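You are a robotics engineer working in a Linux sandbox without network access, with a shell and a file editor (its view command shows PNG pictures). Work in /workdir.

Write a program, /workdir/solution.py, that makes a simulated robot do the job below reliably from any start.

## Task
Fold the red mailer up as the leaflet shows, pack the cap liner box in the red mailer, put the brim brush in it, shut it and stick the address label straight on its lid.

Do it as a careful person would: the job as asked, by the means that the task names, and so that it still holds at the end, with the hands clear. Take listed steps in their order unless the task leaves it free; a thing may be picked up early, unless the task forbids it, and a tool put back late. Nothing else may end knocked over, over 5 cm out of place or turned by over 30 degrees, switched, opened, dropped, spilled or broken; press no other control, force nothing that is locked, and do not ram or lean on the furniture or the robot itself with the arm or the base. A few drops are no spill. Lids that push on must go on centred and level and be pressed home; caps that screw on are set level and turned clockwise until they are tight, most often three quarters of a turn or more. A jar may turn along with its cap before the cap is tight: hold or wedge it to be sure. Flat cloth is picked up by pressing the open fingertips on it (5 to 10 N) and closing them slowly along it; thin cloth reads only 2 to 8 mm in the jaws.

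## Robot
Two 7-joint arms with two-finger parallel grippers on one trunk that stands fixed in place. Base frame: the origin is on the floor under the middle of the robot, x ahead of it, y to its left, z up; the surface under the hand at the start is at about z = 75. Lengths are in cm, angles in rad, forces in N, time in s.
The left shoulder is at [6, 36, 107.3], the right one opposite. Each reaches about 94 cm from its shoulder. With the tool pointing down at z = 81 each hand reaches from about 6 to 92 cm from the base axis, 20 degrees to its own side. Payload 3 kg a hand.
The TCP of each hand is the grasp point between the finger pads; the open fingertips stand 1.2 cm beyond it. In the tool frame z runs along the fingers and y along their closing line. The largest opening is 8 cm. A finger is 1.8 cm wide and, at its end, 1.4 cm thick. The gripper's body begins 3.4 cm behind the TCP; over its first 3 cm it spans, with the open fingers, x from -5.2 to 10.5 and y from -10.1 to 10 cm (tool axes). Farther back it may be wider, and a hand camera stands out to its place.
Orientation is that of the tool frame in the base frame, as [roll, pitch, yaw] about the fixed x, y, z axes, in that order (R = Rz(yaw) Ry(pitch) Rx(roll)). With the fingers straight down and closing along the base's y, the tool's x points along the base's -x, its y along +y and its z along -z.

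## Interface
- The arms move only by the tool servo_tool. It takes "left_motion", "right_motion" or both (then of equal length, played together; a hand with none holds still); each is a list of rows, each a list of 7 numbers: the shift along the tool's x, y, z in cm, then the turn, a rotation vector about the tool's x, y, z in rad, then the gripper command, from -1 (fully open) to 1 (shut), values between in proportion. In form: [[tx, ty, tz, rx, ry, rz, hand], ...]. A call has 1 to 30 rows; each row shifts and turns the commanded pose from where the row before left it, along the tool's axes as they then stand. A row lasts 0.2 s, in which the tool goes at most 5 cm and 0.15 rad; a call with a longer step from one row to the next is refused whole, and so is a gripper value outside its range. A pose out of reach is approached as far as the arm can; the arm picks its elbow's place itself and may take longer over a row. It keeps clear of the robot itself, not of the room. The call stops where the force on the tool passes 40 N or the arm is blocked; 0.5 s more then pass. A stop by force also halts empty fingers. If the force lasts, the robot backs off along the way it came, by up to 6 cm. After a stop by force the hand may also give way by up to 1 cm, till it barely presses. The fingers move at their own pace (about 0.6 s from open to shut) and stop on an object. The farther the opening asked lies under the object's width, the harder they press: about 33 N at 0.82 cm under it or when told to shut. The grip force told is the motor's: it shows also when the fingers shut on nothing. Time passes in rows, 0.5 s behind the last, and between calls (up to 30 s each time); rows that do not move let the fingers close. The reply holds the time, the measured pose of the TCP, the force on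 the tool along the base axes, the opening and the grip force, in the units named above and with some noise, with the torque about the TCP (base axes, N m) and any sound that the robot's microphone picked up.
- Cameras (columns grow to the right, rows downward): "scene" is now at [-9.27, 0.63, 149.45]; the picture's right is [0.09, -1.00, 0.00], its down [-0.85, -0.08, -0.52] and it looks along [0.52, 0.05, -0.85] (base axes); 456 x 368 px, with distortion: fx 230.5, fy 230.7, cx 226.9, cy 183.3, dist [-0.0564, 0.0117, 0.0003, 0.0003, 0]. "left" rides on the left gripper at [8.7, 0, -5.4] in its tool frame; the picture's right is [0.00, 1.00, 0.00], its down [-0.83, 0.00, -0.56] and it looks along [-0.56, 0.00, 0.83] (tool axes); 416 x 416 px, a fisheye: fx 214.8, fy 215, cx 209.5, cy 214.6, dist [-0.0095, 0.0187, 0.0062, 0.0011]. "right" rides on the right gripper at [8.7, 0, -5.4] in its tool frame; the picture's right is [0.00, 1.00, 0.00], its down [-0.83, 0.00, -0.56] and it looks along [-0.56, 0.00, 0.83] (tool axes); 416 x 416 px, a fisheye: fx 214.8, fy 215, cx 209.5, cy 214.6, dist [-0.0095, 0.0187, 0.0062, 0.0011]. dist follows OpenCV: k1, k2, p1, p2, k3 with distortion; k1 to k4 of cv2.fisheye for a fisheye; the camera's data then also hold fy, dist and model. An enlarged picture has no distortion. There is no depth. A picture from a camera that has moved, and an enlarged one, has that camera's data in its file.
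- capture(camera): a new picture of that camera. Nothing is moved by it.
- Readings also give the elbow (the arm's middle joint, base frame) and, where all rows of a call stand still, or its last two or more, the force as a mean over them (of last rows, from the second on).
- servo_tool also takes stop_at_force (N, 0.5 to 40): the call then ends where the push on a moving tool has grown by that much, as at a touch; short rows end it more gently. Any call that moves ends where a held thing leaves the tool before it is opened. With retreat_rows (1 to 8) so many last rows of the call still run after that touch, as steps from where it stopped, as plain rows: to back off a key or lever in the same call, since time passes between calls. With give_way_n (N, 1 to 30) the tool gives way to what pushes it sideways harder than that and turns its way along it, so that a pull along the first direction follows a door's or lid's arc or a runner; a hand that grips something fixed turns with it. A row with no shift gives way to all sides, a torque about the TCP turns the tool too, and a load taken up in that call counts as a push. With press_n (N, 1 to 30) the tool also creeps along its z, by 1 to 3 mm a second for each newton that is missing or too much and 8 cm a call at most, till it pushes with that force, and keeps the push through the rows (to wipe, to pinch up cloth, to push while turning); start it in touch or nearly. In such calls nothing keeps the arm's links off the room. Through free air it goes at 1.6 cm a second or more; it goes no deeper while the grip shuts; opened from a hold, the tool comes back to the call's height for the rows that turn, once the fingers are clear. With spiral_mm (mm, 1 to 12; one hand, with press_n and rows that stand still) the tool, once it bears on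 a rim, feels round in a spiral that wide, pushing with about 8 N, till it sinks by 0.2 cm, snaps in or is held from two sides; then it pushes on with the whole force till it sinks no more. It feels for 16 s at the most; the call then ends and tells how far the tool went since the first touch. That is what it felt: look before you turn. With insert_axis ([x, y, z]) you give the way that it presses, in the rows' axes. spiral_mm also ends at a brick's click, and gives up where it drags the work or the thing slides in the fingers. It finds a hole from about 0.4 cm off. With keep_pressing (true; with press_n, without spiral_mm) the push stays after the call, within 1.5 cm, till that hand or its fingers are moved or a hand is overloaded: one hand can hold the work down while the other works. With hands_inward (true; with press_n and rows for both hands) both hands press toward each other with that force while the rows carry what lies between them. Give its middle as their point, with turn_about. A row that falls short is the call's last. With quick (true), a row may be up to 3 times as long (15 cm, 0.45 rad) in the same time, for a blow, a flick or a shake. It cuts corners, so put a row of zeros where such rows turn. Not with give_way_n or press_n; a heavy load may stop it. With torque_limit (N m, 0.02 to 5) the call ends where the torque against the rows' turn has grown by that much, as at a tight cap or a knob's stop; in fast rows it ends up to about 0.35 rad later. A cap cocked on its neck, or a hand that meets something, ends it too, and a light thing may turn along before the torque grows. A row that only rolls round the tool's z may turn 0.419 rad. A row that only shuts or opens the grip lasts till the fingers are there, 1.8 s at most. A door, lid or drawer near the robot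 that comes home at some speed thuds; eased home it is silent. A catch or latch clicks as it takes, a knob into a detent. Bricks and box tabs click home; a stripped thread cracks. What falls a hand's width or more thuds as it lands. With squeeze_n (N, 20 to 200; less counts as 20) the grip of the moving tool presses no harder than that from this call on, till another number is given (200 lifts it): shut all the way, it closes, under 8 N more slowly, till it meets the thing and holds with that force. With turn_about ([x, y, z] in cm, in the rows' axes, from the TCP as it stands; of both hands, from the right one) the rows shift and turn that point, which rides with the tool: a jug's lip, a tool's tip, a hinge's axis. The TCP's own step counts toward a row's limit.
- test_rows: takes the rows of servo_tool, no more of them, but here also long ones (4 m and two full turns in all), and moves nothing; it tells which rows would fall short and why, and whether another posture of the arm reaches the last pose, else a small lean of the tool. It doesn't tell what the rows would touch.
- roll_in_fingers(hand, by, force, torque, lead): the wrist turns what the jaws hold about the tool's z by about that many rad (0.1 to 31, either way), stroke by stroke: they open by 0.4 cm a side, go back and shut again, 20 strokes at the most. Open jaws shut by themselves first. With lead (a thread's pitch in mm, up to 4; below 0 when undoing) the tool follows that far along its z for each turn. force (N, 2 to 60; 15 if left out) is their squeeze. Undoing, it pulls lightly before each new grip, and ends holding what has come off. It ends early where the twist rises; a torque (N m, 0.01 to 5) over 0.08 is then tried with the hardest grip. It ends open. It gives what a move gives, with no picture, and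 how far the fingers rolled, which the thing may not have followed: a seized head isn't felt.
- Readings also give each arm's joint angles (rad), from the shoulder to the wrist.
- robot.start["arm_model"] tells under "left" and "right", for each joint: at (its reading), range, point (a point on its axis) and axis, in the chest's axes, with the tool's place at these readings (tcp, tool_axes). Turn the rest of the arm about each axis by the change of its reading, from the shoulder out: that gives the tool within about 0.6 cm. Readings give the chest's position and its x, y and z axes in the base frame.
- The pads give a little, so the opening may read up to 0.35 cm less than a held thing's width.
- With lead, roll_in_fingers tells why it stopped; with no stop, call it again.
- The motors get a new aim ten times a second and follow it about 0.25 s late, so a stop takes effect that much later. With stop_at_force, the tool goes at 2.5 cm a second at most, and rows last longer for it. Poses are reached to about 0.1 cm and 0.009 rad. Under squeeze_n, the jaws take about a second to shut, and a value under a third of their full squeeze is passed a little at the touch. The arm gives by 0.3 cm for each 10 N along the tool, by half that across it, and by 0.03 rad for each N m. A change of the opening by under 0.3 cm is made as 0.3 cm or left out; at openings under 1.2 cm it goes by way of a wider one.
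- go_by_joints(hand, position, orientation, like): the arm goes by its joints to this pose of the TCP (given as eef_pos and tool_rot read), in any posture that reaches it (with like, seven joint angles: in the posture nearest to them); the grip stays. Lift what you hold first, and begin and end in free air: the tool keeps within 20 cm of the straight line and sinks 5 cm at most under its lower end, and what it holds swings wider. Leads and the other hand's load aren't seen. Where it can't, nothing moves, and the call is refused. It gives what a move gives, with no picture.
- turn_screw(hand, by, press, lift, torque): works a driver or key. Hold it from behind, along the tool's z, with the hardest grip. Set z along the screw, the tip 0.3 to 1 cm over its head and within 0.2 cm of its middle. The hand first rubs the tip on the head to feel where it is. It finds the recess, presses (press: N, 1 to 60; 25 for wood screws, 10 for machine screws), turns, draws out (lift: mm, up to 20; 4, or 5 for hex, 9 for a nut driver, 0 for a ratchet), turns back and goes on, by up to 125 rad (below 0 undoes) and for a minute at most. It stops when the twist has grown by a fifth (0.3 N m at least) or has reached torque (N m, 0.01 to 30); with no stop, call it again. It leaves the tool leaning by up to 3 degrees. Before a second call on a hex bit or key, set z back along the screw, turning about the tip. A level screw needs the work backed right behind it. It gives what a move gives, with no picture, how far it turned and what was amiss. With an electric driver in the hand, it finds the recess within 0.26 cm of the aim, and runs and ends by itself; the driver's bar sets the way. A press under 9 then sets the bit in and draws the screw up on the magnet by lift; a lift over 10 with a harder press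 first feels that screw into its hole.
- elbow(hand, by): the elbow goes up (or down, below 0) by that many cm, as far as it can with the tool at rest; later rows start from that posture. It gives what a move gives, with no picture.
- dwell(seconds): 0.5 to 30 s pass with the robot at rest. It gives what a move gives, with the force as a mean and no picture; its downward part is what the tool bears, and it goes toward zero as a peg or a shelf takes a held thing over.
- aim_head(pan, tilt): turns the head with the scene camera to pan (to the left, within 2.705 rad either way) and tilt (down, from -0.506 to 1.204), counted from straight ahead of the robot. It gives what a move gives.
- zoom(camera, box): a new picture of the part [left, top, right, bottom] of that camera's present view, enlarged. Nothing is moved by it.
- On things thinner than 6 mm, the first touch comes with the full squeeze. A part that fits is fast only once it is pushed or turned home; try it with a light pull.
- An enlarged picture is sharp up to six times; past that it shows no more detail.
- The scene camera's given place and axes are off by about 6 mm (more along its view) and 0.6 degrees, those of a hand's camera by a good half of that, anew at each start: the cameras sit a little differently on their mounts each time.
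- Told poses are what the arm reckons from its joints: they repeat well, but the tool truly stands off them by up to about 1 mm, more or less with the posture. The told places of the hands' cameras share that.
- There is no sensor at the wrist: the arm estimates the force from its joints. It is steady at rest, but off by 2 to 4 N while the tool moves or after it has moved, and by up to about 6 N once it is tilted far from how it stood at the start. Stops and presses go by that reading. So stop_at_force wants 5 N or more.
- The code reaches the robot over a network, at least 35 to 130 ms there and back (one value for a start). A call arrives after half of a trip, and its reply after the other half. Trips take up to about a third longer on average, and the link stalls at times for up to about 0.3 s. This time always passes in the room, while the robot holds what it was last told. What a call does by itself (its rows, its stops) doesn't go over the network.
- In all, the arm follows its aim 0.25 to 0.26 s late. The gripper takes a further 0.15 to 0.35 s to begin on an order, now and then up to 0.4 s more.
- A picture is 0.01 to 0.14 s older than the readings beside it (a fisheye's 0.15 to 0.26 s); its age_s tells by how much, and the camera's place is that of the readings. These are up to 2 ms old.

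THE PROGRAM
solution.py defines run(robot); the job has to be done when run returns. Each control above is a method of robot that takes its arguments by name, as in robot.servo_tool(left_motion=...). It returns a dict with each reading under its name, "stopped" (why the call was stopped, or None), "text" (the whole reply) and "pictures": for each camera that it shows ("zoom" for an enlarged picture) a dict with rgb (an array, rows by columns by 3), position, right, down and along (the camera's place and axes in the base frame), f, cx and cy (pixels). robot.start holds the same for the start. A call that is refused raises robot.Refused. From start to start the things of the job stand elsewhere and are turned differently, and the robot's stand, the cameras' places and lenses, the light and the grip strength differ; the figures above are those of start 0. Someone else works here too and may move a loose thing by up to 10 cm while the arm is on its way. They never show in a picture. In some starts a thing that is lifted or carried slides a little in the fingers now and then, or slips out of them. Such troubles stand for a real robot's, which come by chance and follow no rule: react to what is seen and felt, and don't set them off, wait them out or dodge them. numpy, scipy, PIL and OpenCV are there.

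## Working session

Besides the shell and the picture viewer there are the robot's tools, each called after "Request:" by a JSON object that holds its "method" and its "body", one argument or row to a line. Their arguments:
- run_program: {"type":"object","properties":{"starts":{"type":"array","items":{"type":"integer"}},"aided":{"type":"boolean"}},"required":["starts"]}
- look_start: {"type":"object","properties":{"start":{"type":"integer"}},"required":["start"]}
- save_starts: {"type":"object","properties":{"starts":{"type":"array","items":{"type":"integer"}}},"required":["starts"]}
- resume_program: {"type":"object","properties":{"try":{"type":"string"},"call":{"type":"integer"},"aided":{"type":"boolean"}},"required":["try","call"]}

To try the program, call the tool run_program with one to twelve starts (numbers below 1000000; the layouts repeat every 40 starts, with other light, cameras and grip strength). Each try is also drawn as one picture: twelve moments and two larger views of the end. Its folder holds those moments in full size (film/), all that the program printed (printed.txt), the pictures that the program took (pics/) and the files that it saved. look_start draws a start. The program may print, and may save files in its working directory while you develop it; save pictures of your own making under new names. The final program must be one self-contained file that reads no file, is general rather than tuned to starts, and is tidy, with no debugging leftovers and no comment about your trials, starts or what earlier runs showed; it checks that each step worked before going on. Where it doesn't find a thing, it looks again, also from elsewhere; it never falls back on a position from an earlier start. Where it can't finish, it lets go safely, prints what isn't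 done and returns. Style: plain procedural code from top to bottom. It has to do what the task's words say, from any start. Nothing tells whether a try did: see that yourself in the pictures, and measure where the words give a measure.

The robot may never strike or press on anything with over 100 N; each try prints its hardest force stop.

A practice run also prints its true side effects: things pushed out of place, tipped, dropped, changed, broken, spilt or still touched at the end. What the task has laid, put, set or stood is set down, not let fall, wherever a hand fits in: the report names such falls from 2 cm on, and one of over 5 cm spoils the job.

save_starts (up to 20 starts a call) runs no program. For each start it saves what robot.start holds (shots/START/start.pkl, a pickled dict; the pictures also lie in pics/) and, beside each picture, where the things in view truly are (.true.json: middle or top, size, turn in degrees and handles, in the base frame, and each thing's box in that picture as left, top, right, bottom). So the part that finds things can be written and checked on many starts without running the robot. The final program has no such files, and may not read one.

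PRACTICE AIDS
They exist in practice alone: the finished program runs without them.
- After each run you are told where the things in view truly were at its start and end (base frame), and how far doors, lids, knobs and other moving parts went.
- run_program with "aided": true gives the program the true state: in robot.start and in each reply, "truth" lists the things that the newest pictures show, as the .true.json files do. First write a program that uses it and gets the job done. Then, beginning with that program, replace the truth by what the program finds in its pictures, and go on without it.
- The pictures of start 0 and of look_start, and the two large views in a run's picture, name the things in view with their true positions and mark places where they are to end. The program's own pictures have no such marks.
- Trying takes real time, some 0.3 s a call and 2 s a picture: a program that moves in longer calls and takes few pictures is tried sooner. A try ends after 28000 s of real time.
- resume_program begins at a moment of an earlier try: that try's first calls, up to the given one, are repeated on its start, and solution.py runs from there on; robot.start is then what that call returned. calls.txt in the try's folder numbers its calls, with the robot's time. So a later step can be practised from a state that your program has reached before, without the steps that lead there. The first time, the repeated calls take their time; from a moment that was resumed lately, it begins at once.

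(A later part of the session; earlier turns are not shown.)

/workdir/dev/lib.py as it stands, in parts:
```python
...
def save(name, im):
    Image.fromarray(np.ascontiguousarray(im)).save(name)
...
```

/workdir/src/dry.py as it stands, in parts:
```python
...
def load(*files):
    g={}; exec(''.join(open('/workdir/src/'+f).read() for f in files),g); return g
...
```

```bash
cd /workdir; cat src/d_pack.py
```

```text
# ---------------------------------------------------------------- packing

GRASP = {"liner": (3.8, 21, 3.8), "brush": (0, 0, 2.45)}  # how far off its middle, the fingers' slant, their height at release


def hand_points(opening):
    """Points on the outside of a gripper and its camera, in the tool's frame."""
    points = [(x, y, z) for x in (-2.2, 0, 2.2) for y in np.linspace(-10.2, 10.2, 11) for z in (-3.5, -6, -9)]
    points += [(x, y, z) for x in (7.4, 9.4, 11.4) for y in (-2.1, 2.1) for z in (-4.6, -8.2)]
    points += [(-5.2, y, z) for y in (-1.6, 1.6) for z in (-5, -8.5)]
    points += [(x, s * (opening / 2 + y), z) for x in (-0.9, 0.9) for s in (-1, 1) for y, z in ((0, 1.2), (1.4, 1.2), (2.6, -2.4))]
    return np.array(points)


def obstacles(name):
    """The feeder with its bar and label, the mailer with its lid, and the brush, as (frame, size) blocks."""
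    feeder, mailer = S["feeder"], S["mailer"]
    blocks = [(feeder @ pose([0, 4.0, -3.75]), (12, 11.8, 7.5)), (feeder @ pose([0, -1.5, -0.3]), (10.5, 0.9, 0.6)),
              (raised(feeder, -0.3), (6, 8.5, 1.2)),
              (mailer @ pose([0, 0, 3.2]), (17, 10.2, 6.4)), (mailer @ pose([0, 9.3, 12]), (15.6, 9, 12))]
    return blocks + [(raised(S["brush"], -S["size"]["brush"][2] / 2), S["size"]["brush"])] * (name == "liner")


def clearance(points, blocks):
    """How near the points get to any of the blocks; below 0 where they are inside."""
    nearest = np.inf
    for frame, size in blocks:
        outside = np.abs((points - frame[:3, 3]) @ frame[:3, :3]) - np.array(size) / 2
        deepest = outside.max(1).min()
        nearest = min(nearest, deepest if deepest < 0 else np.linalg.norm(outside.clip(0), axis=1).min())
    return nearest


def room(T, opening, blocks):
    """The clearance of a hand that comes in along its fingers to T."""
    points = apply(T, hand_points(opening))
    return clearance(np.vstack([points - distance * T[:3, 2] for distance in (0, 1, 2, 3.5, 5, 8, 12)]), blocks)


def strain(hand, T):
    """Grows as a pose gets out of easy reach, or turns the hand's camera away from the robot."""
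    reach = np.linalg.norm(drawn_back(T, 20)[:2, 3] - SHOULDER[hand])
    natural = unit(T[:2, 0]) @ unit([-1, -SIGN[hand]])
    return 0.02 * reach + 0.5 * max(reach - 76, 33 - reach, 0) ** 2 + 10 * max(-0.1 - natural, 0)


def set_down(name, hand):
    """The hand's pose where it lets go of a thing in the mailer."""
    s = SIGN[hand]
    return tool([s * GRASP[name][0], 0.35, GRASP[name][2]], [0, sind(7), -cosd(7)], [0, -s, 0])


def best_grasp(name, top):
    """For a thing whose top lies there: the merit, clearance, hand and pose of the grasp that keeps best clear of the rest."""
    _, width, height = S["size"][name]
    end, slant, _ = GRASP[name]
    blocks, plans = obstacles(name), []
    for flip, tilt in product((0, 180), (0, -5, 5, -10, 10)):
        lowest = (width / 2 + 2.35) * abs(sind(tilt)) + 0.9 * sind(slant)
        along, closing = np.array([[-sind(slant), 0, -cosd(slant)], [0, -1, 0]]) @ spin([1, 0, 0], tilt).T
        tips = [end, -0.05 * tilt, max(0.25 + lowest, 0.7 if name == "liner" else 0.35) - height]
        T = tool(tips, along, closing, top @ level(0, 0, flip, 0))
        clear = room(T, width + 2, blocks)
        for hand in HANDS:
            effort = max(strain(hand, T), strain(hand, set_down(name, hand)))
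            plans.append((min(clear, 1.2) - 3 * max(0.1 - clear, 0) - 0.02 * abs(tilt) - effort, clear, hand, T))
    return max(plans, key=lambda plan: plan[0])


def free_slides(name):
    """The shifts that keep a thing on its own ground and clear of the rest, each with the merit of the grasp after it."""
    top, size, slides = S[name], np.array(S["size"][name]), []
    outline = apply(top, size * np.array(list(product(np.linspace(-0.5, 0.5, 7), (-0.5, 0, 0.5), [-0.7]))))
    blocks = obstacles(name) + [(S["feeder"] @ pose([0, -5.5, -7.5]), (15, 33, 2))] * (not on_board(top))
    least = min(clearance(outline, blocks), 0.8) - 0.1
    for x, y in product(range(-9, 10, 3), range(-9, 10)):
        shift = S["feeder"][:3, :2] @ [x, y]
        goal = pose(shift) @ top
        if (goal[0, 3] > min(S["edge"] + 5, top[0, 3] - 0.5) and on_board(pose(1.5 * unit(shift + 1e-6)) @ goal) == on_board(top)
                and clearance(np.vstack([outline + share * shift for share in (0.3, 0.6, 1)]), blocks) > least):
            slides.append((best_grasp(name, goal)[0] - 0.05 * np.hypot(x, y), shift))
    return sorted(slides, key=lambda slide: -slide[0])


def best_press(name, shift):
    """The merit, hand and pose with which the shut fingers, set on a thing's top, slide it best by shift."""
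    blocks, plans = obstacles(name), []
    for hand, yaw, lean, side in product(HANDS, range(0, 360, 90), (-25, -10, 10, 25), (-1, 0, 1)):
        frame = S[name] @ level(0, side * (S["size"][name][1] / 2 - 1.4), yaw, 0)
        T = tool([-0.85 * np.sign(lean), 0, 0.85 * abs(sind(lean))], [-sind(lean), 0, -cosd(lean)], [0, -1, 0], frame)
        clear = min(room(pose(share * shift) @ T, 0, blocks) for share in (0, 0.5, 1))
        plans.append((2 * min(clear, 0.8) - 0.2 * abs(side) - 0.005 * abs(lean) - strain(hand, T), hand, T))
    return max(plans, key=lambda plan: plan[0])


def drag(name):
    """Slides a thing under the fingertips to where there is room to grip it."""
    plans = [(merit, shift, *best_press(name, shift)) for merit, shift in free_slides(name)[:24]]
    check(plans, f"there is no room to take the {name}")
    _, shift, _, hand, T = max(plans, key=lambda plan: plan[0] + plan[2])
    say("press", name, fmt(shift), [(0, hand, round(min(room(pose(k * shift) @ T, 0, obstacles(name)) for k in (0, 0.5, 1)), 2))], fmt(T[:3, 2], 2))  #dev
    go(OTHER[hand], (aside(OTHER[hand]), 8))
    travel(hand, drawn_back(T, 12), 0, 0)
    go(hand, drawn_back(T, 1), step=2)
    bear_down(hand, T, 8)
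    go(hand, pose(shift) @ aim(hand), step=0.5)
    go(hand, *[drawn_back(aim(hand), distance) for distance in (0.4, 0.9, 1.8, 12)], step=3)
    S[name] = pose(shift) @ S[name]


def plan_pick(name):
    """Finds a thing, makes room around it if need be, and returns the hand and the pose that take it."""
    for drags_left in (2, 1, 0):
        view = seek(name)
        if name == "liner":
            find("brush", view, 12)
        merit, clear, hand, T = best_grasp(name, S[name])
        say("plan", name, round(merit, 2), hand, round(clear, 2))  #dev
        if clear > 0.1 and merit > -3.5 or not drags_left:
            return hand, T
        drag(name)


def pick(name, hand, T):
    """Takes a thing across its width, after a last look at it."""
    width = S["size"][name][1]
    go(OTHER[hand], (aside(OTHER[hand]), 8))
    travel(hand, drawn_back(T, 12), width + 2, 0)
    for distance in (12, 4):
        go(hand, drawn_back(T, distance), step=3)
        wait(0.5)
        check(still_there(name, hand_view(hand), if_unseen=distance < 5) or S["attempt"] > 2, f"the {name} has been moved")
    go(hand, T, step=1.2, stop_at_force=12, retries=0)
    go(hand, (raised(T, -0.1), width + 0.8), raised(T, -0.25))
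    jaws(hand, 0, 6, squeeze_n=20)
    log("gripped", [hand])  #dev
    check(abs(S["width"][hand] - width) < 1.0, f"the {name} is not in the fingers")
    S["load"] = dict(name=name, hand=hand, way_back=[drawn_back(T, 11), T], opening=width + 2)


def place(name, hand):
    """Carries what the hand holds around the lid and over the mailer, wherever that is by then, and sets it down inside."""
    def at(distance):
        return drawn_back(set_down(name, hand), distance)

    go(hand, drawn_back(aim(hand), 3), drawn_back(aim(hand), 11), step=2)
    x, y, _ = apply(np.linalg.inv(S["mailer"]), aim(hand)[:3, 3])
    if y > 0:
        travel(hand, shifted(at(9), [np.copysign(21, x) - SIGN[hand] * GRASP[name][0], 0, 0]), 0, 9 * (abs(x) < 20))
    for _ in range(3):
        check(np.linalg.norm(at(0)[:2, 3] - SHOULDER[hand]) < 80, "the mailer is out of reach")
        travel(hand, at(9), 0, 0)
        before = S["mailer"]
        look()
        check_load()
        if not moved_from(before, S["mailer"], 1.0, 5):
            break
    go(hand, at(8), at(1.2), step=1)
    S[name], S["load"] = S["mailer"], None
    with suppress(Setback):
        go(hand, at(0), step=0.4, stop_at_force=9, retries=0)
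    log("down", [hand])  #dev
    jaws(hand, S["size"][name][1] + 0.6, 4, squeeze_n=200)
    go(hand, at(9), step=1.5)


def packed(name, hand):
    """Looks into the mailer for the liner box, or for the brush, whose dark bristles or yellow back show on it."""
    view = overlook(hand, S["mailer"][:3, 3], 24)
    T, score = max((match([view], lie, RED, raised(S["mailer"], CARD + 1.7), 3, 180) for lie in LIES["liner"]), key=lambda fit: fit[1])
    spots = apply(T, [(x, y, 0) for x in np.linspace(-4.8, 4.8, 25) for y in np.linspace(-1.9, 1.9, 11)])
    top, around = sample(view["rgb"], project(view, spots)), view["rgb"][view["red"] + view["blind"] == 0]
    dark = np.mean(top[:, 2] < 0.55 * np.percentile(top[:, 2], 92))
    blueness = np.divide(*(np.median(colours[:, 2] / (colours[:, 0] + 1e-3)) for colours in (top, around)))
    say("  packed?", name, round(score, 2), dark.round(2), round(float(blueness), 2))  #dev
    return score > 0.6 if name == "liner" else dark > 0.36 or blueness < 0.67


def pack(name):
    bring(spot("erect"), 4, 15)
    if on_board(S[name]) or not packed(name, "left"):
        hand, T = plan_pick(name)
        pick(name, hand, T)
        place(name, hand)
        check(packed(name, hand), f"the {name} is not in the mailer")
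    park(*HANDS)
    look()


# ---------------------------------------------------------------- the label

def nipping(frame, y, z, pitch=32):
    """Fingertips at (0, y, z) of frame, pointing along its y and down, one above the other."""
    return tool([0, y, z], [0, cosd(pitch), -sind(pitch)], [0, -sind(pitch), -cosd(pitch)], frame)


def facing_robot(T, height):
    """Straight down over the place of T, the camera toward the robot."""
    return tool([*T[:2, 3], TABLE + height], DOWN, [0, 1, 0], np.eye(4))


def take_label(pitch=50):
    """Lifts the end that stands out from the feeder, pinches it and peels the label off."""
    def under(angle, opening):
        end = nipping(S["feeder"], -1.95 - 2.3 * cosd(angle), 2.3 * sind(angle), pitch)
        return end @ pose([0, -opening / 2, 1.36]), opening

    from_above = seek("label")
    before, above = S["feeder"], nipping(S["feeder"], -6, 11, pitch)
    go("right", (risen("right", 24), 4), facing_robot(above, 22))
    go_in_posture("right", above, ELBOW_OUT)
    go("right", above, nipping(S["feeder"], -4.5, 4, pitch))
    wait(0.5)
    check(find_label([from_above, hand_view("right")], 1.5, 0) and not moved_from(before, S["feeder"], 0.7, 4),
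          "the feeder has been moved")
    go("right", nipping(S["feeder"], -4.5, -0.3, pitch), under(-10, 4), step=1)
    go("right", *[under(a, np.interp(a, [0, pitch], [4, 1.2])) for a in np.linspace(0, pitch, 5)], step=0.5)
    go("right", (under(pitch, 0)[0], 0), (under(pitch, 0)[0], 0))
    log("nipped", ["right"])  #dev
    go("right", *[nipping(S["feeder"], y, z, pitch) for y, z in ((-2.4, 1.4), (-2.2, 2.5), (-1.9, 4), (-1.9, 6))], step=0.6)
    go("right", nipping(S["feeder"], -4, 14, pitch), step=2)
    log("peeled", ["right"])  #dev
    wait(0.5)
    check(not find_label([hand_view("right"), scene_view(before[:3, 3], 14)], 1.5, 0), "the label has stayed on the feeder")
    S["load"] = dict(name="label", hand="right", way_back=[facing_robot(above, 22), above, nipping(before, -2.4, 1.4, pitch)], opening=1.2)


def label_place():
    return S["mailer"] @ pose([2.7, 0, 6.4])


def dab(x, y, z):
    """The left hand's shut fingers, leaning away from the right hand, with their lowest edge at a point."""
    out = unit([-1, 1, 0])
    return tool([x, y, z + 0.41 + 0.035 * (y - 3)], -out * sind(28) - [0, 0, cosd(28)], [out[1], -out[0], 0])


def label_slide(height):
    """How the label, held at that height over its place, has slid in the fingers: a pose in the tool's frame."""
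    travel("left", drawn_back(dab(0, 3, 12), 8), 8, 2)
    wait(0.5)
    corner = label_place() @ pose([0, 4.25, height], spin([1, 0, 0], -37)) @ pose([-1.5, -1.3, 0])
    T, score = match([hand_view("left")], LABEL_CORNER, RED, corner, 2.5, 20)
    say("  slide", round(score, 2), fmt((np.linalg.inv(corner) @ T)[:2, 3], 2), round(yaw_of(np.linalg.inv(corner) @ T), 1))  #dev
    if score < 0.6 or not moved_from(corner, T, 0.5, 5):
        return np.eye(4)
    return np.linalg.inv(aim("right")) @ T @ np.linalg.inv(corner) @ aim("right")


def lay_label():
    """Rolls the label onto the lid from its far end, pins it and lets go."""
    def laid(length):
        free = 7 - length
        slope = 32 + 5 * free / 7
        return nipping(label_place(), 4.25 - length - free * cosd(slope), free * sind(slope))

    for _ in range(3):
        move({"right": [raised(laid(0), 7)], "left": [parked("left")]}, step=3)
        before = S["mailer"]
        look()
        if not moved_from(before, S["mailer"], 1.0, 5):
            break
    go("right", raised(laid(0), 2.2), step=2)
    back = np.linalg.inv(label_slide(2.2))
    go("right", raised(laid(0), 2) @ back, *[laid(length) @ back for length in (0, 1.5, 3, 4.5)], step=0.4)
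    S["load"] = None
    go("left", (drawn_back(dab(2.2, 3, 7.4), 3), 0), dab(2.2, 3, 7.4), step=2)
    go("left", dab(2.2, 3, 6.0), step=0.3)
    log("pin")  #dev
    held = aim("right")
    go("right", (shifted(held, [0, 0.3, 0.5]), 1.2))
    go("right", shifted(held, [0, -3.5, 0.5]), step=0.4)
    go("right", shifted(held, [8, -6, 8]))


def press_label():
    travel("left", dab(2.7, 3.6, 7.2), 0, 0)
    for y in (3.6, 2.2, 0.8, -0.6, -2, -3.2):
        go("left", raised(aim("left"), 1.2), *[dab(2.7, y, z) for z in (7.2, 6.8, 6.55, 6.35, 6.2, 6.0)], step=1)
    lift_off("left", 6)
    park(*HANDS)


def label_on_lid():
    """Where the label lies relative to its place on the lid, or None."""
    views = look()
    T, score = match(views, LABEL, RED, raised(label_place(), 0.2), 4, 20)
    found("label", score, T)  #dev
    return np.linalg.inv(label_place()) @ T if score > 0.25 else None


def apply_label():
    if not loaded("right") and label_on_lid() is None:
        take_label()
    if loaded("right"):
        lay_label()
    press_label()
    error = label_on_lid()
    check(error is not None, "the label is not on the lid")
    if abs(yaw_of(error)) > 6 or abs(error[1, 3]) > 1.2:
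        raise Unfinished("the label has gone on askew")


# ---------------------------------------------------------------- the job

def free_hand(hand, keep_label):
    """Lets go and draws the hand out along its fingers. What it carries goes back first."""
    S["aim"][hand] = S["at"][hand]
    opening = min(S["width"][hand] + 1.5, 8)
    if loaded(hand) and not (keep_label and S["load"]["name"] == "label"):
        load, S["load"] = S["load"], None
        if S["width"][hand] > 1 or load["name"] == "label":
            go(hand, drawn_back(aim(hand), 6), step=2)
            travel(hand, load["way_back"][0], 0, 5)
            go(hand, *load["way_back"][1:], step=1.2)
            opening = load["opening"]
        else:
            S[load["name"]] = level(*aim(hand)[:2, 3], 0)
    jaws(hand, opening, 3, squeeze_n=200)
    go(hand, drawn_back(aim(hand), 7), step=1.5)


def clear_hands(keep_label):
    """Frees both hands, lifts them and unwinds the arms."""
    for action in (lambda hand: free_hand(hand, keep_label), lambda hand: go(hand, risen(hand, 30))):
        for hand in sorted(HANDS, key=lambda hand: S["opening"][hand] == 0):
            try:
                action(hand)
            except (Setback, S["robot"].Refused) as trouble:
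                print(f"The {hand} hand is held up: {trouble}.")
    for hand in HANDS:
        T = aside(hand) if hand == "left" else within_reach(hand, tool([55, -30, TABLE + 32], DOWN, [0, 1, 0], np.eye(4)))
        go_in_posture(hand, facing_robot(T, 34), ELBOW_UP)


UPRIGHT = (76, 104)
STEPS = [  # what is to be done, how, and the range of angles in which it leaves hinges
    ("stand the front and back walls upright", crease_walls, {"front": UPRIGHT, "back": UPRIGHT}),
    ("fold the right ears in", prepare_right, {"right front ear": (60, 110), "right back ear": (60, 110), "right outer": (12, 100)}),
    ("roll the left wall over its ears", erect_left, {"left outer": (82, 100), "left inner": (60, 120)}),
    ("roll the right wall over its ears", erect_right, {"right outer": (82, 100), "right inner": (60, 120), "right wing": UPRIGHT}),
    ("fold the lid's wings in", fold_left_wing, {"left wing": UPRIGHT}),
    ("crease the tuck flap", bend_lid_back, {"lid": (-80, -35), "tuck": (35, 80)}),
    ("pack the cap liner box", lambda: pack("liner"), {}),
    ("put the brim brush in", lambda: pack("brush"), {}),
    ("shut the mailer", shut_lid, {"lid": (77, 105)}),
    ("stick the label on", apply_label, {}),
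]


def carry_out(what, step, result):
    """Does a step and checks it; after a setback, clears the hands, looks afresh and tries again."""
    for attempt in range(7):
        S["attempt"] = attempt
        try:
            if attempt or any(S["wound"].values()):
                clear_hands(keep_label=True)
                if attempt:
                    find_mailer()
                park(*HANDS)
                look()
            say("==", what, attempt, S["last"]["time"])  #dev
            if not (result and folded(result)):
                step()
            check(folded(result), "the card has not stayed as it was folded")
            return
        except (Setback, S["robot"].Refused) as trouble:
            print(f"Setback in trying to {what}: {trouble}.")
            setback(trouble)  #dev
    raise Unfinished("too many setbacks")


def run(robot):
    S.update(robot=robot, at={}, force={}, width={}, elbow={}, wound={}, clicks=0, load=None, tipped=False,
             correction=dict.fromkeys((*HANDS, "scene"), np.eye(4)))
    read(robot.start)
    S.update(aim=dict(S["at"]), opening=dict(S["width"]))
    remaining = list(STEPS)
    try:
        survey()
        while remaining:
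            carry_out(*remaining[0])
            remaining.pop(0)
        print("The mailer is folded, packed, shut and labelled.")
    except (Setback, Unfinished, robot.Refused) as trouble:
        clear_hands(keep_label=False)
        print(f"Stopped: {trouble}. Not done: {'; '.join(step[0] for step in remaining)}.")
        setback(trouble)  #dev
```

```bash
cd /workdir; cat > dev/sheet.py <<'E'
import sys,glob,json,os,numpy as np
from PIL import Image,ImageDraw
run=sys.argv[1]
ds=sorted(glob.glob(f'/workdir/runs/{run}_start*'))
W=240
sheet=Image.new('RGB',(W*6,W*((len(ds)+2)//3)))
for i,d in enumerate(ds):
    js=sorted(glob.glob(d+'/pics/*.json'))
    zs=[j for j in js if 'zoom' in j]
    cand=[]
    for j in js:
        if 'zoom' in j or 'scene' in j: continue
        c=json.load(open(j))
        al=np.array(c['along']); p=np.array(c['position'])
        cand.append((j,p,al))
    if i==0 and len(sys.argv)>2:
        for j,p,al in cand[-45:]: print(os.path.basename(j),p.round(1),al.round(2))
    top=[x for x in cand if abs(x[1][2]-99)<3.5 and x[2][2]<-0.8]
    a=Image.open(top[-1][0][:-4]+'png').convert('RGB') if top else Image.new('RGB',(W,W))
    a=a.crop((88,88,328,328)).resize((W,W))
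    b=Image.open(zs[-1][:-4]+'png').convert('RGB'); w,h=b.size
    b=b.crop((w*.22,h*.22,w*.78,h*.78)).resize((W,W))
    for k,im in enumerate((a,b)):
        x=np.asarray(im).astype(float); x=(x/np.percentile(x,99)).clip(0,1)**.8*255
        sheet.paste(Image.fromarray(x.astype('uint8')),((i%3*2+k)*W,i//3*W))
    ImageDraw.Draw(sheet).text((i%3*2*W+3,i//3*W+3),d.split('start')[1]+' '+(os.path.basename(top[-1][0]) if top else ''),fill=(255,255,0))
sheet.save('/workdir/dev/sheet.png')
E
python dev/sheet.py 106 v; grep -n "def overlook" -A14 src/*.py
```

```text
296_right.json [ 45.6 -12.6 102.5] [-0.    0.56 -0.83]
308_left.json [ 45.2  42.6 102.6] [ 0.01 -0.56 -0.83]
309_right.json [ 46.  -12.5 102.5] [-0.01  0.56 -0.83]
313_left.json [ 45.2  42.7 102.6] [ 0.01 -0.56 -0.83]
314_right.json [ 56.2  -1.4 102. ] [-0.02  0.85 -0.53]
319_left.json [ 45.2  42.7 102.6] [ 0.01 -0.56 -0.83]
320_right.json [56.1  1.  96.5] [-0.02  0.85 -0.53]
331_left.json [ 45.4  42.5 102.5] [ 0.01 -0.56 -0.83]
332_right.json [ 46.3 -12.8 102.5] [-0.01  0.56 -0.83]
336_left.json [ 45.4  42.5 102.5] [ 0.01 -0.56 -0.83]
337_right.json [51.3 -3.8 97. ] [-0.01  0.72 -0.69]
346_left.json [ 55.7  31.5 101.9] [ 0.   -0.85 -0.52]
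347_right.json [51.3  2.1 91.8] [-0.01  0.72 -0.69]
359_left.json [ 45.6  42.4 102.5] [ 0.01 -0.56 -0.83]
360_right.json [ 46.3 -12.9 102.5] [-0.    0.56 -0.83]
365_right.json [ 56.1 -24.1 105.5] [-0.    0.56 -0.83]
370_left.json [47.9 -3.3 91.1] [ 0.31 -0.77 -0.56]
373_left.json [49.9 -5.8 83.7] [ 0.31 -0.77 -0.56]
381_left.json [49.1 27.4 94.2] [ 0.11 -0.56 -0.82]
382_right.json [ 44.  -62.5 109.5] [-0.    0.56 -0.83]
391_left.json [ 50.8  18.5 105.5] [ 0.   -0.56 -0.83]
394_left.json [ 45.5  42.4 102.4] [ 0.01 -0.56 -0.83]
395_right.json [ 46.4 -12.8 102.6] [-0.    0.56 -0.83]
401_right.json [ 48.8 -26.  105.6] [ 0.    0.56 -0.83]
406_right.json [ 51.  -30.7  94.8] [-0.15  0.54 -0.83]
409_right.json [ 51.  -30.7  86.7] [-0.15  0.54 -0.83]
416_left.json [ 46.7  54.3 107.5] [ 0.   -0.56 -0.83]
417_right.json [49.5  6.2 92.9] [ 0.09  0.56 -0.82]
427_right.json [ 50.8  11.1 105.5] [ 0.    0.56 -0.83]
430_left.json [ 45.3  42.3 102.5] [ 0.01 -0.56 -0.83]
431_right.json [ 46.  -13.  102.5] [-0.    0.56 -0.83]
435_left.json [ 45.3  42.2 102.5] [ 0.01 -0.56 -0.83]
436_right.json [51.2 -4.1 97. ] [-0.01  0.71 -0.7 ]
453_left.json [ 45.5  42.1 102.5] [ 0.01 -0.56 -0.83]
454_right.json [ 46.3 -13.2 102.6] [-0.    0.56 -0.83]
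457_left.json [ 45.5  42.1 102.5] [ 0.01 -0.56 -0.83]
458_right.json [ 46.3 -13.2 102.6] [-0.    0.56 -0.83]
463_right.json [ 66.6 -21.2 105.5] [ 0.    0.56 -0.83]
470_right.json [ 60.6 -28.3  92.2] [ 0.36  0.69 -0.63]
477_right.json [ 61.2 -28.  102.3] [ 0.35  0.69 -0.63]
481_left.json [ 45.5  42.3 102.4] [ 0.01 -0.56 -0.83]
482_right.json [44.3  3.4 96.1] [ 0.7   0.57 -0.44]
487_left.json [63.7 25.  96.1] [-0.62 -0.63 -0.47]
505_left.json [ 45.2  42.  102.5] [ 0.01 -0.56 -0.83]
506_right.json [ 46.5 -13.3 102.5] [-0.01  0.57 -0.82]
src/b_find.py:136:def overlook(hand, place, height):
src/b_find.py-137-    """Looks straight down on a place with a hand's camera."""
src/b_find.py-138-    go(OTHER[hand], (aside(OTHER[hand]), 8))
src/b_find.py-139-    T = tool([place[0], place[1] + 5 * SIGN[hand], TABLE + height], DOWN, [-SIGN[hand], 0, 0], np.eye(4))
src/b_find.py-140-    travel(hand, within_reach(hand, T), 8, 0)
src/b_find.py-141-    wait(0.5)
src/b_find.py-142-    return hand_view(hand)
src/b_find.py-143-
src/b_find.py-144-
src/b_find.py-145-def seek(name):
src/b_find.py-146-    """Looks for a thing where it was last, then from places around it. Returns the view that shows it."""
src/b_find.py-147-    last = S["feeder" if name == "label" else name][:3, 3]
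src/b_find.py-148-    hand = "left" if last[1] > S["mailer"][1, 3] + 4 else "right"
src/b_find.py-149-    for offset, height, reach in (((0, 0, 0), 24, 12), ((-10, 0, 0), 32, 20), ((8, -SIGN[hand] * 10, 0), 32, 20)):
src/b_find.py-150-        view = overlook(hand, last + offset, height)
```

```bash
cd /workdir; sed -i 's/top=\[x for x in cand if .*/top=[x for x in cand if abs(x[1][2]-105.5)<0.6 and x[2][2]<-0.8]\n    last=json.load(open(js[-2] if "zoom" not in js[-2] else js[-4]))\n    top=[x for x in top if x[1][1]>-3 and x[1][1]<45]/' dev/sheet.py; sed -i 's/a=a.crop((88,88,328,328))/a=a.crop((118,170,298,350))/' dev/sheet.py; python dev/sheet.py 106
```

```text
(no output)
```

View /workdir/dev/sheet.png

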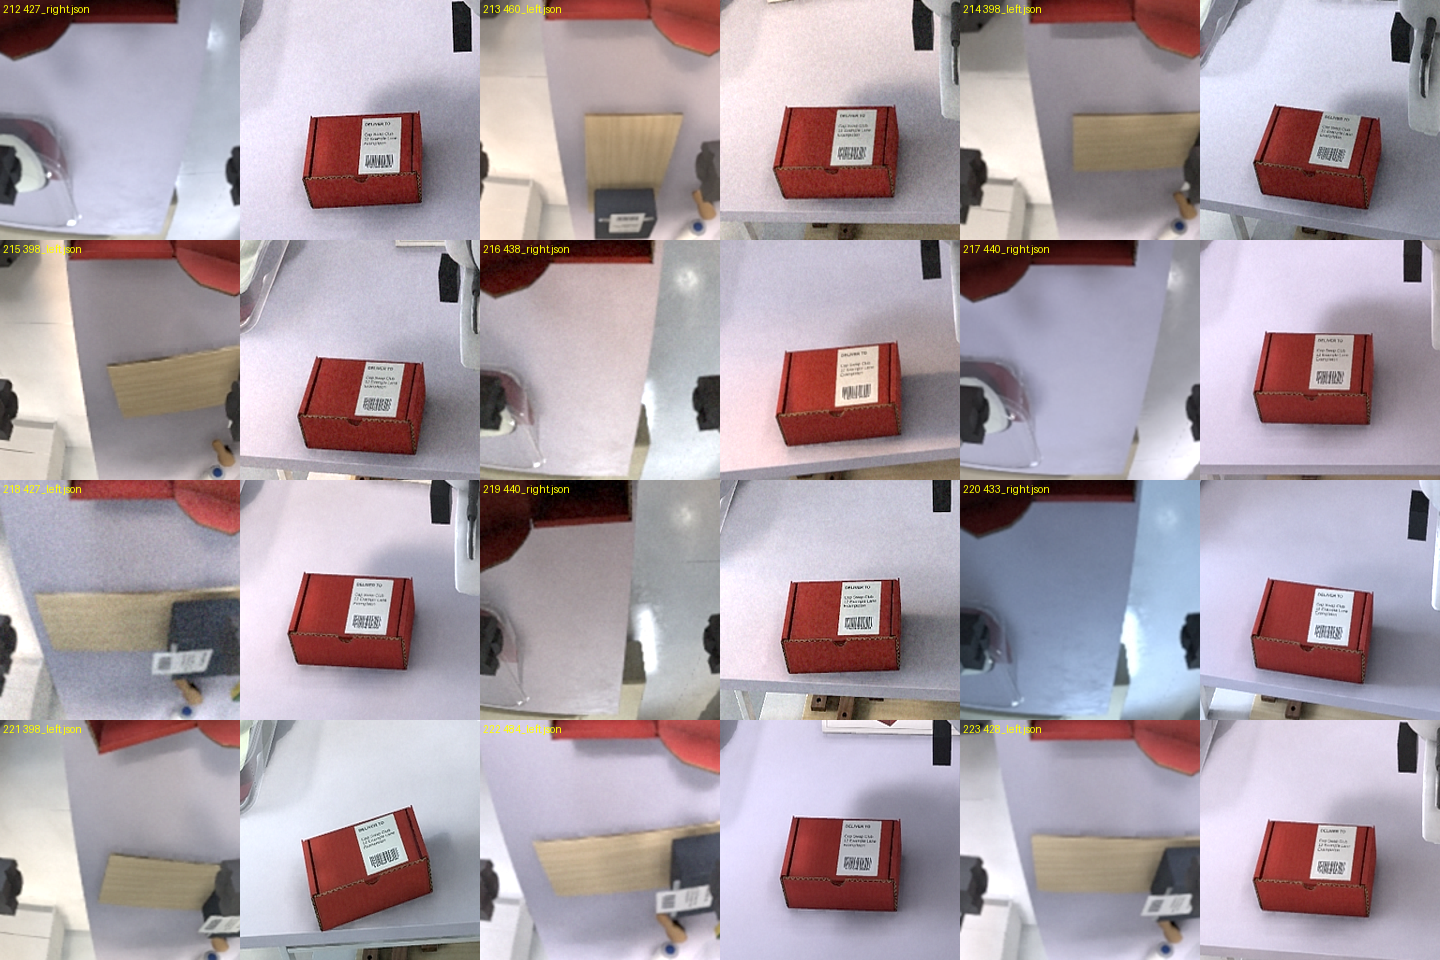

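```bash
cd /workdir; sed -i 's/a=a.crop((118,170,298,350))/a=a.crop((128,50,288,210))/' dev/sheet.py; python dev/sheet.py 106
```

```text
(no output)
```

View /workdir/dev/sheet.png

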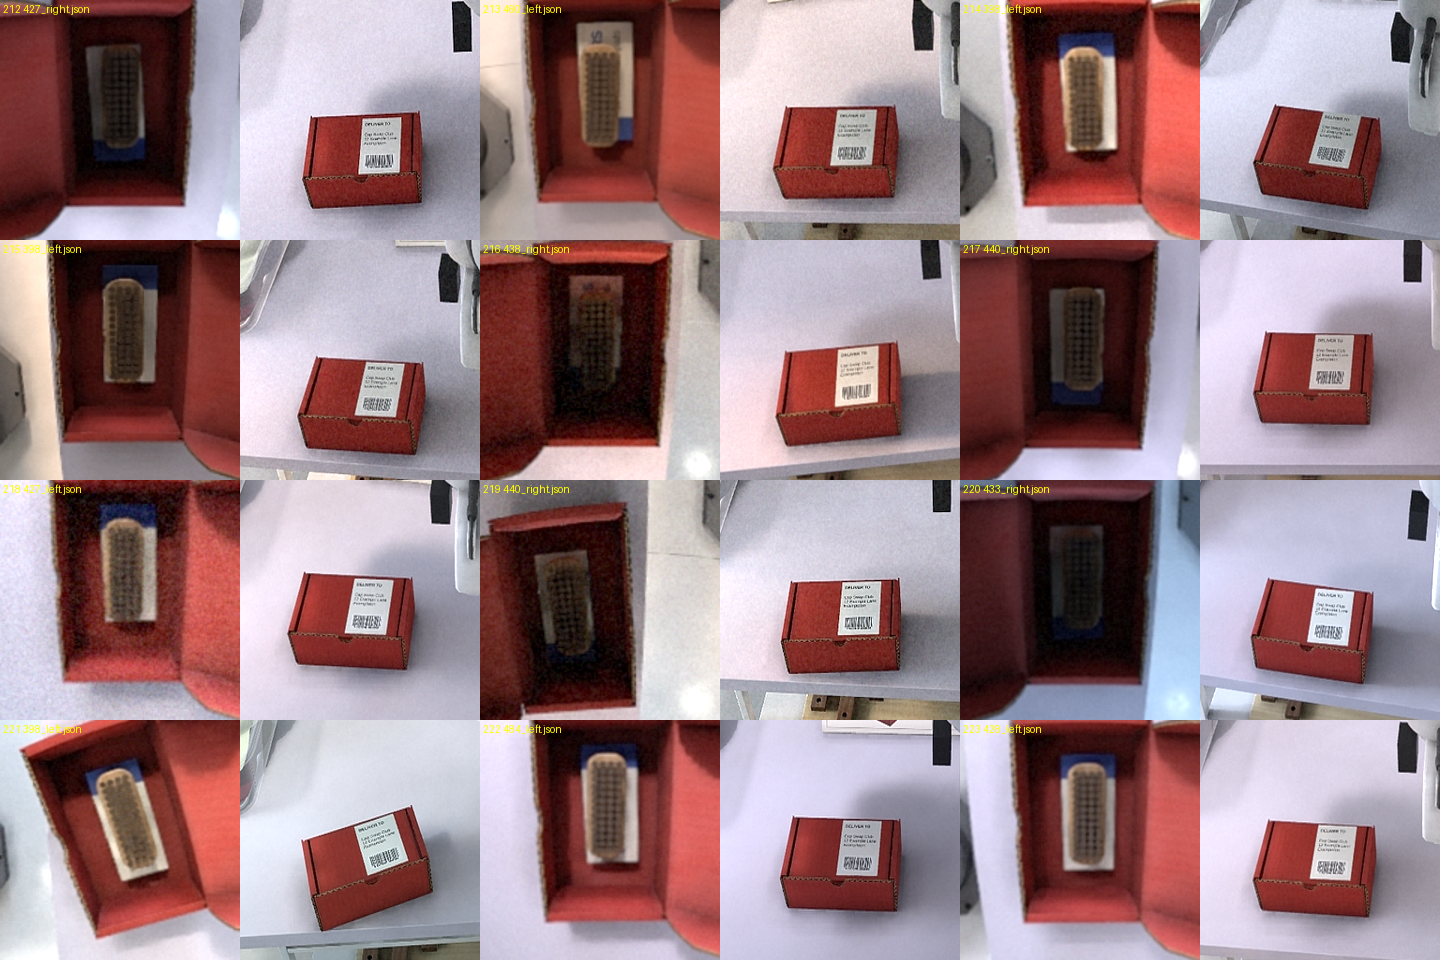

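Request:
{"method": "run_program", "body": {
  "starts": [224,225,226,227,228,229,230,231,232,233,234,235]
}}

```text
start 224: the program ran to its end; ended at 776 s after 470 calls; force stops 1, the hardest at 40 N; side effects: none; picture: runs/107_start224/film.png
truly, at the start (base frame, cm): red mailer middle [51.2, 18.6, 75.1], turned -74.0 degrees; cap liner box middle [50.8, -17.0, 76.6], turned -90.0 degrees; red mailer inside top [51.6, 18.7, 75.3], turned -74.0 degrees; brim brush middle [43.3, -17.0, 76.7], turned -90.0 degrees; address label middle [61.8, -17.1, 83.3], turned -90.0 degrees; label feeder middle [65.9, -17.1, 79.5], turned -90.0 degrees; parcel board middle [56.3, -17.1, 75.4], turned -90.0 degrees; red mailer left lid wing middle [63.8, 31.9, 75.1], turned to 0.0 degrees (shut 90.0, open 0.0); red mailer left back ear middle [56.0, 30.4, 75.1], turned to 0.0 degrees (shut 90.0, open 0.0); red mailer lid middle [66.4, 22.8, 75.1], turned to -0.0 degrees (shut 90.0, open 0.0); red mailer back wall middle [58.9, 20.7, 75.1], turned to -0.0 degrees (shut 90.0, open 0.0); red mailer tuck flap middle [73.5, 24.8, 75.1], turned to -0.0 degrees (shut 90.0, open 0.0); red mailer left outer wall middle [48.1, 29.5, 75.1], turned to -0.0 degrees (shut 90.0, open 0.0); box lid middle [71.3, 55.8, 85.0], turned -88.0 degrees; red mailer left wall top middle [47.2, 32.8, 75.1], turned to -0.0 degrees (shut 90.0, open 0.0); cap brush middle [65.9, -37.8, 76.6], turned -62.0 degrees
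truly, at the end (base frame, cm): address label middle [50.9, 14.1, 81.2], turned -84.0 degrees; red mailer left wall top middle [50.7, 25.2, 81.3], turned to 90.0 degrees (shut 90.0, open 0.0); red mailer right wall top middle [50.9, 9.1, 81.2], turned to 94.4 degrees (shut 90.0, open 0.0); red mailer right front ear middle [48.1, 9.1, 78.1], turned to 89.4 degrees (shut 90.0, open 0.0); red mailer left outer wall middle [50.7, 25.5, 78.2], turned to 89.5 degrees (shut 90.0, open 0.0); red mailer right outer wall middle [50.9, 8.8, 78.2], turned to 89.6 degrees (shut 90.0, open 0.0); red mailer left inner wall middle [50.7, 24.8, 78.3], turned to 89.4 degrees (shut 90.0, open 0.0); red mailer right lid wing middle [51.1, 10.0, 78.8], turned to 91.5 degrees (shut 90.0, open 0.0); red mailer right inner wall middle [50.9, 9.5, 78.2], turned to 84.9 degrees (shut 90.0, open 0.0); red mailer lid middle [50.8, 17.2, 81.0], turned to 91.5 degrees (shut 90.0, open 0.0); red mailer front wall middle [45.8, 17.1, 78.2], turned to 89.2 degrees (shut 90.0, open 0.0); red mailer tuck flap middle [46.1, 17.1, 78.1], turned to 88.1 degrees (shut 90.0, open 0.0); parcel board middle [56.3, -17.1, 75.4], turned -90.0 degrees; red mailer back wall middle [55.6, 17.2, 78.2], turned to 91.3 degrees (shut 90.0, open 0.0); label feeder middle [65.8, -17.1, 79.5], turned -90.0 degrees; box lid middle [71.3, 55.8, 85.0], turned -88.0 degrees
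truly, parts that move: red mailer left lid wing turns from 90 (shut) to 0 (open) degrees: 0 at the start, -0.1 to 158.7 on the way, 92.2 at the end; red mailer left back ear turns from 90 (shut) to 0 (open) degrees: 0 at the start, -44.1 to 148.2 on the way, 89.4 at the end; red mailer lid turns from 90 (shut) to 0 (open) degrees: -0 at the start, -76.9 to 91.5 on the way, 91.5 at the end; red mailer back wall turns from 90 (shut) to 0 (open) degrees: -0 at the start, -0 to 153.2 on the way, 91.3 at the end; red mailer tuck flap turns from 90 (shut) to 0 (open) degrees: -0 at the start, -1.3 to 113.4 on the way, 88.1 at the end; red mailer left outer wall turns from 90 (shut) to 0 (open) degrees: -0 at the start, -0 to 90.4 on the way, 89.5 at the end; red mailer left wall top turns from 90 (shut) to 0 (open) degrees: -0 at the start, -0 to 97.9 on the way, 90 at the end; red mailer left inner wall turns from 90 (shut) to 0 (open) degrees: -0 at the start, -0 to 108.7 on the way, 89.4 at the end
The mailer is folded, packed, shut and labelled.

start 225: the program ran to its end; ended at 746 s after 471 calls; force stops 0; side effects: none; picture: runs/107_start225/film.png
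truly, at the start (base frame, cm): red mailer middle [54.7, 5.4, 75.1], turned -60.0 degrees; cap liner box middle [58.9, -22.8, 76.6], turned -93.0 degrees; red mailer inside top [55.1, 5.5, 75.3], turned -60.0 degrees; brim brush middle [51.4, -22.4, 76.7], turned -93.0 degrees; address label middle [69.9, -23.5, 83.3], turned -93.0 degrees; red mailer left lid wing middle [63.7, 21.3, 75.1], turned to 0.0 degrees (shut 90.0, open 0.0); red mailer left back ear middle [56.5, 18.0, 75.1], turned to 0.0 degrees (shut 90.0, open 0.0); red mailer lid middle [68.4, 13.2, 75.1], turned to -0.0 degrees (shut 90.0, open 0.0); red mailer back wall middle [61.6, 9.3, 75.1], turned to -0.0 degrees (shut 90.0, open 0.0); red mailer left outer wall middle [49.1, 15.2, 75.1], turned to -0.0 degrees (shut 90.0, open 0.0); red mailer left wall top middle [47.4, 18.2, 75.1], turned to -0.0 degrees (shut 90.0, open 0.0); red mailer left inner wall middle [45.7, 21.0, 75.1], turned to -0.0 degrees (shut 90.0, open 0.0); parcel board middle [64.4, -23.1, 75.4], turned -93.0 degrees; red mailer tuck flap middle [74.8, 16.9, 75.1], turned to -0.0 degrees (shut 90.0, open 0.0); label feeder middle [74.0, -23.7, 79.5], turned -93.0 degrees; red mailer right front ear middle [53.0, -7.3, 75.1], turned to -0.0 degrees (shut 90.0, open 0.0)
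truly, at the end (base frame, cm): red mailer middle [51.1, 12.1, 75.1], turned -89.0 degrees; address label middle [51.1, 9.4, 81.2], turned -89.0 degrees; red mailer left wall top middle [51.0, 20.1, 81.3], turned to 90.2 degrees (shut 90.0, open 0.0); red mailer right wall top middle [51.2, 4.1, 81.2], turned to 94.8 degrees (shut 90.0, open 0.0); red mailer right front ear middle [48.4, 4.1, 78.1], turned to 89.4 degrees (shut 90.0, open 0.0); red mailer left outer wall middle [51.0, 20.5, 78.2], turned to 89.5 degrees (shut 90.0, open 0.0); red mailer right outer wall middle [51.2, 3.7, 78.2], turned to 89.6 degrees (shut 90.0, open 0.0); red mailer right lid wing middle [51.3, 4.9, 78.8], turned to 91.2 degrees (shut 90.0, open 0.0); red mailer left inner wall middle [51.0, 19.7, 78.3], turned to 89.1 degrees (shut 90.0, open 0.0); red mailer right inner wall middle [51.2, 4.5, 78.2], turned to 84.5 degrees (shut 90.0, open 0.0); red mailer lid middle [51.1, 12.1, 81.0], turned to 91.5 degrees (shut 90.0, open 0.0); red mailer front wall middle [46.2, 12.1, 78.2], turned to 89.3 degrees (shut 90.0, open 0.0); red mailer tuck flap middle [46.5, 12.1, 78.1], turned to 88.1 degrees (shut 90.0, open 0.0); red mailer back wall middle [55.9, 12.1, 78.2], turned to 91.1 degrees (shut 90.0, open 0.0); parcel board middle [64.3, -23.2, 75.4], turned -93.0 degrees; label feeder middle [73.9, -23.7, 79.5], turned -93.0 degrees
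truly, parts that move: red mailer left lid wing turns from 90 (shut) to 0 (open) degrees: 0 at the start, 0 to 157.1 on the way, 91.1 at the end; red mailer left back ear turns from 90 (shut) to 0 (open) degrees: 0 at the start, -43.6 to 148.8 on the way, 89.4 at the end; red mailer lid turns from 90 (shut) to 0 (open) degrees: -0 at the start, -75.7 to 91.5 on the way, 91.5 at the end; red mailer back wall turns from 90 (shut) to 0 (open) degrees: -0 at the start, -0 to 153 on the way, 91.1 at the end; red mailer left outer wall turns from 90 (shut) to 0 (open) degrees: -0 at the start, -0 to 90.4 on the way, 89.5 at the end; red mailer left wall top turns from 90 (shut) to 0 (open) degrees: -0 at the start, -0 to 95.9 on the way, 90.2 at the end; red mailer left inner wall turns from 90 (shut) to 0 (open) degrees: -0 at the start, -0 to 111.4 on the way, 89.1 at the end; red mailer tuck flap turns from 90 (shut) to 0 (open) degrees: -0 at the start, -1.6 to 115.3 on the way, 88.1 at the end
The mailer is folded, packed, shut and labelled.

start 226: the program ran to its end; ended at 702 s after 449 calls; force stops 1, the hardest at 40 N; side effects: none; picture: runs/107_start226/film.png
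truly, at the start (base frame, cm): red mailer middle [59.1, 19.3, 75.1], turned -73.0 degrees; cap liner box middle [63.8, -13.3, 76.6], turned -84.0 degrees; red mailer inside top [59.4, 19.5, 75.3], turned -73.0 degrees; brim brush middle [56.3, -14.1, 76.7], turned -84.0 degrees; address label middle [74.7, -12.1, 83.3], turned -84.0 degrees; label feeder middle [78.8, -11.6, 79.5], turned -84.0 degrees; parcel board middle [69.2, -12.7, 75.4], turned -84.0 degrees; red mailer back wall middle [66.7, 21.7, 75.1], turned to -0.0 degrees (shut 90.0, open 0.0); red mailer left outer wall middle [55.6, 30.2, 75.1], turned to -0.0 degrees (shut 90.0, open 0.0); red mailer left back ear middle [63.5, 31.3, 75.1], turned to 0.0 degrees (shut 90.0, open 0.0); red mailer left wall top middle [54.6, 33.4, 75.1], turned to -0.0 degrees (shut 90.0, open 0.0); red mailer front wall middle [51.5, 17.0, 75.1], turned to 0.0 degrees (shut 90.0, open 0.0); red mailer left front ear middle [48.6, 26.7, 75.1], turned to -0.0 degrees (shut 90.0, open 0.0); red mailer lid middle [74.1, 24.1, 75.1], turned to -0.0 degrees (shut 90.0, open 0.0); red mailer left lid wing middle [71.2, 33.1, 75.1], turned to 0.0 degrees (shut 90.0, open 0.0); red mailer left inner wall middle [53.6, 36.6, 75.1], turned to -0.0 degrees (shut 90.0, open 0.0)
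truly, at the end (base frame, cm): address label middle [52.2, 18.2, 81.2], turned -88.0 degrees; red mailer left wall top middle [51.8, 28.8, 81.3], turned to 83.7 degrees (shut 90.0, open 0.0); red mailer right wall top middle [52.3, 12.8, 81.2], turned to 94.8 degrees (shut 90.0, open 0.0); red mailer left outer wall middle [51.8, 29.2, 78.2], turned to 89.6 degrees (shut 90.0, open 0.0); red mailer right outer wall middle [52.3, 12.5, 78.2], turned to 89.6 degrees (shut 90.0, open 0.0); red mailer left inner wall middle [51.8, 28.5, 78.4], turned to 95.6 degrees (shut 90.0, open 0.0); red mailer right lid wing middle [52.5, 13.7, 78.8], turned to 91.7 degrees (shut 90.0, open 0.0); red mailer right inner wall middle [52.3, 13.2, 78.2], turned to 84.5 degrees (shut 90.0, open 0.0); red mailer lid middle [52.1, 20.8, 81.0], turned to 91.5 degrees (shut 90.0, open 0.0); red mailer front wall middle [47.1, 20.7, 78.2], turned to 89.2 degrees (shut 90.0, open 0.0); red mailer tuck flap middle [47.4, 20.7, 78.1], turned to 88.1 degrees (shut 90.0, open 0.0); red mailer back wall middle [56.9, 21.0, 78.2], turned to 91.2 degrees (shut 90.0, open 0.0); parcel board middle [69.2, -12.7, 75.4], turned -84.0 degrees; label feeder middle [78.7, -11.7, 79.5], turned -84.0 degrees; box lid middle [81.3, 60.8, 85.0], turned -88.0 degrees; baseball cap middle [82.2, 61.4, 79.9], its own corners [[67.3, 68.0, 76.5], [68.3, 53.0, 76.3], [89.3, 53.8, 76.5], [95.0, 70.7, 81.2]], 68% lying open
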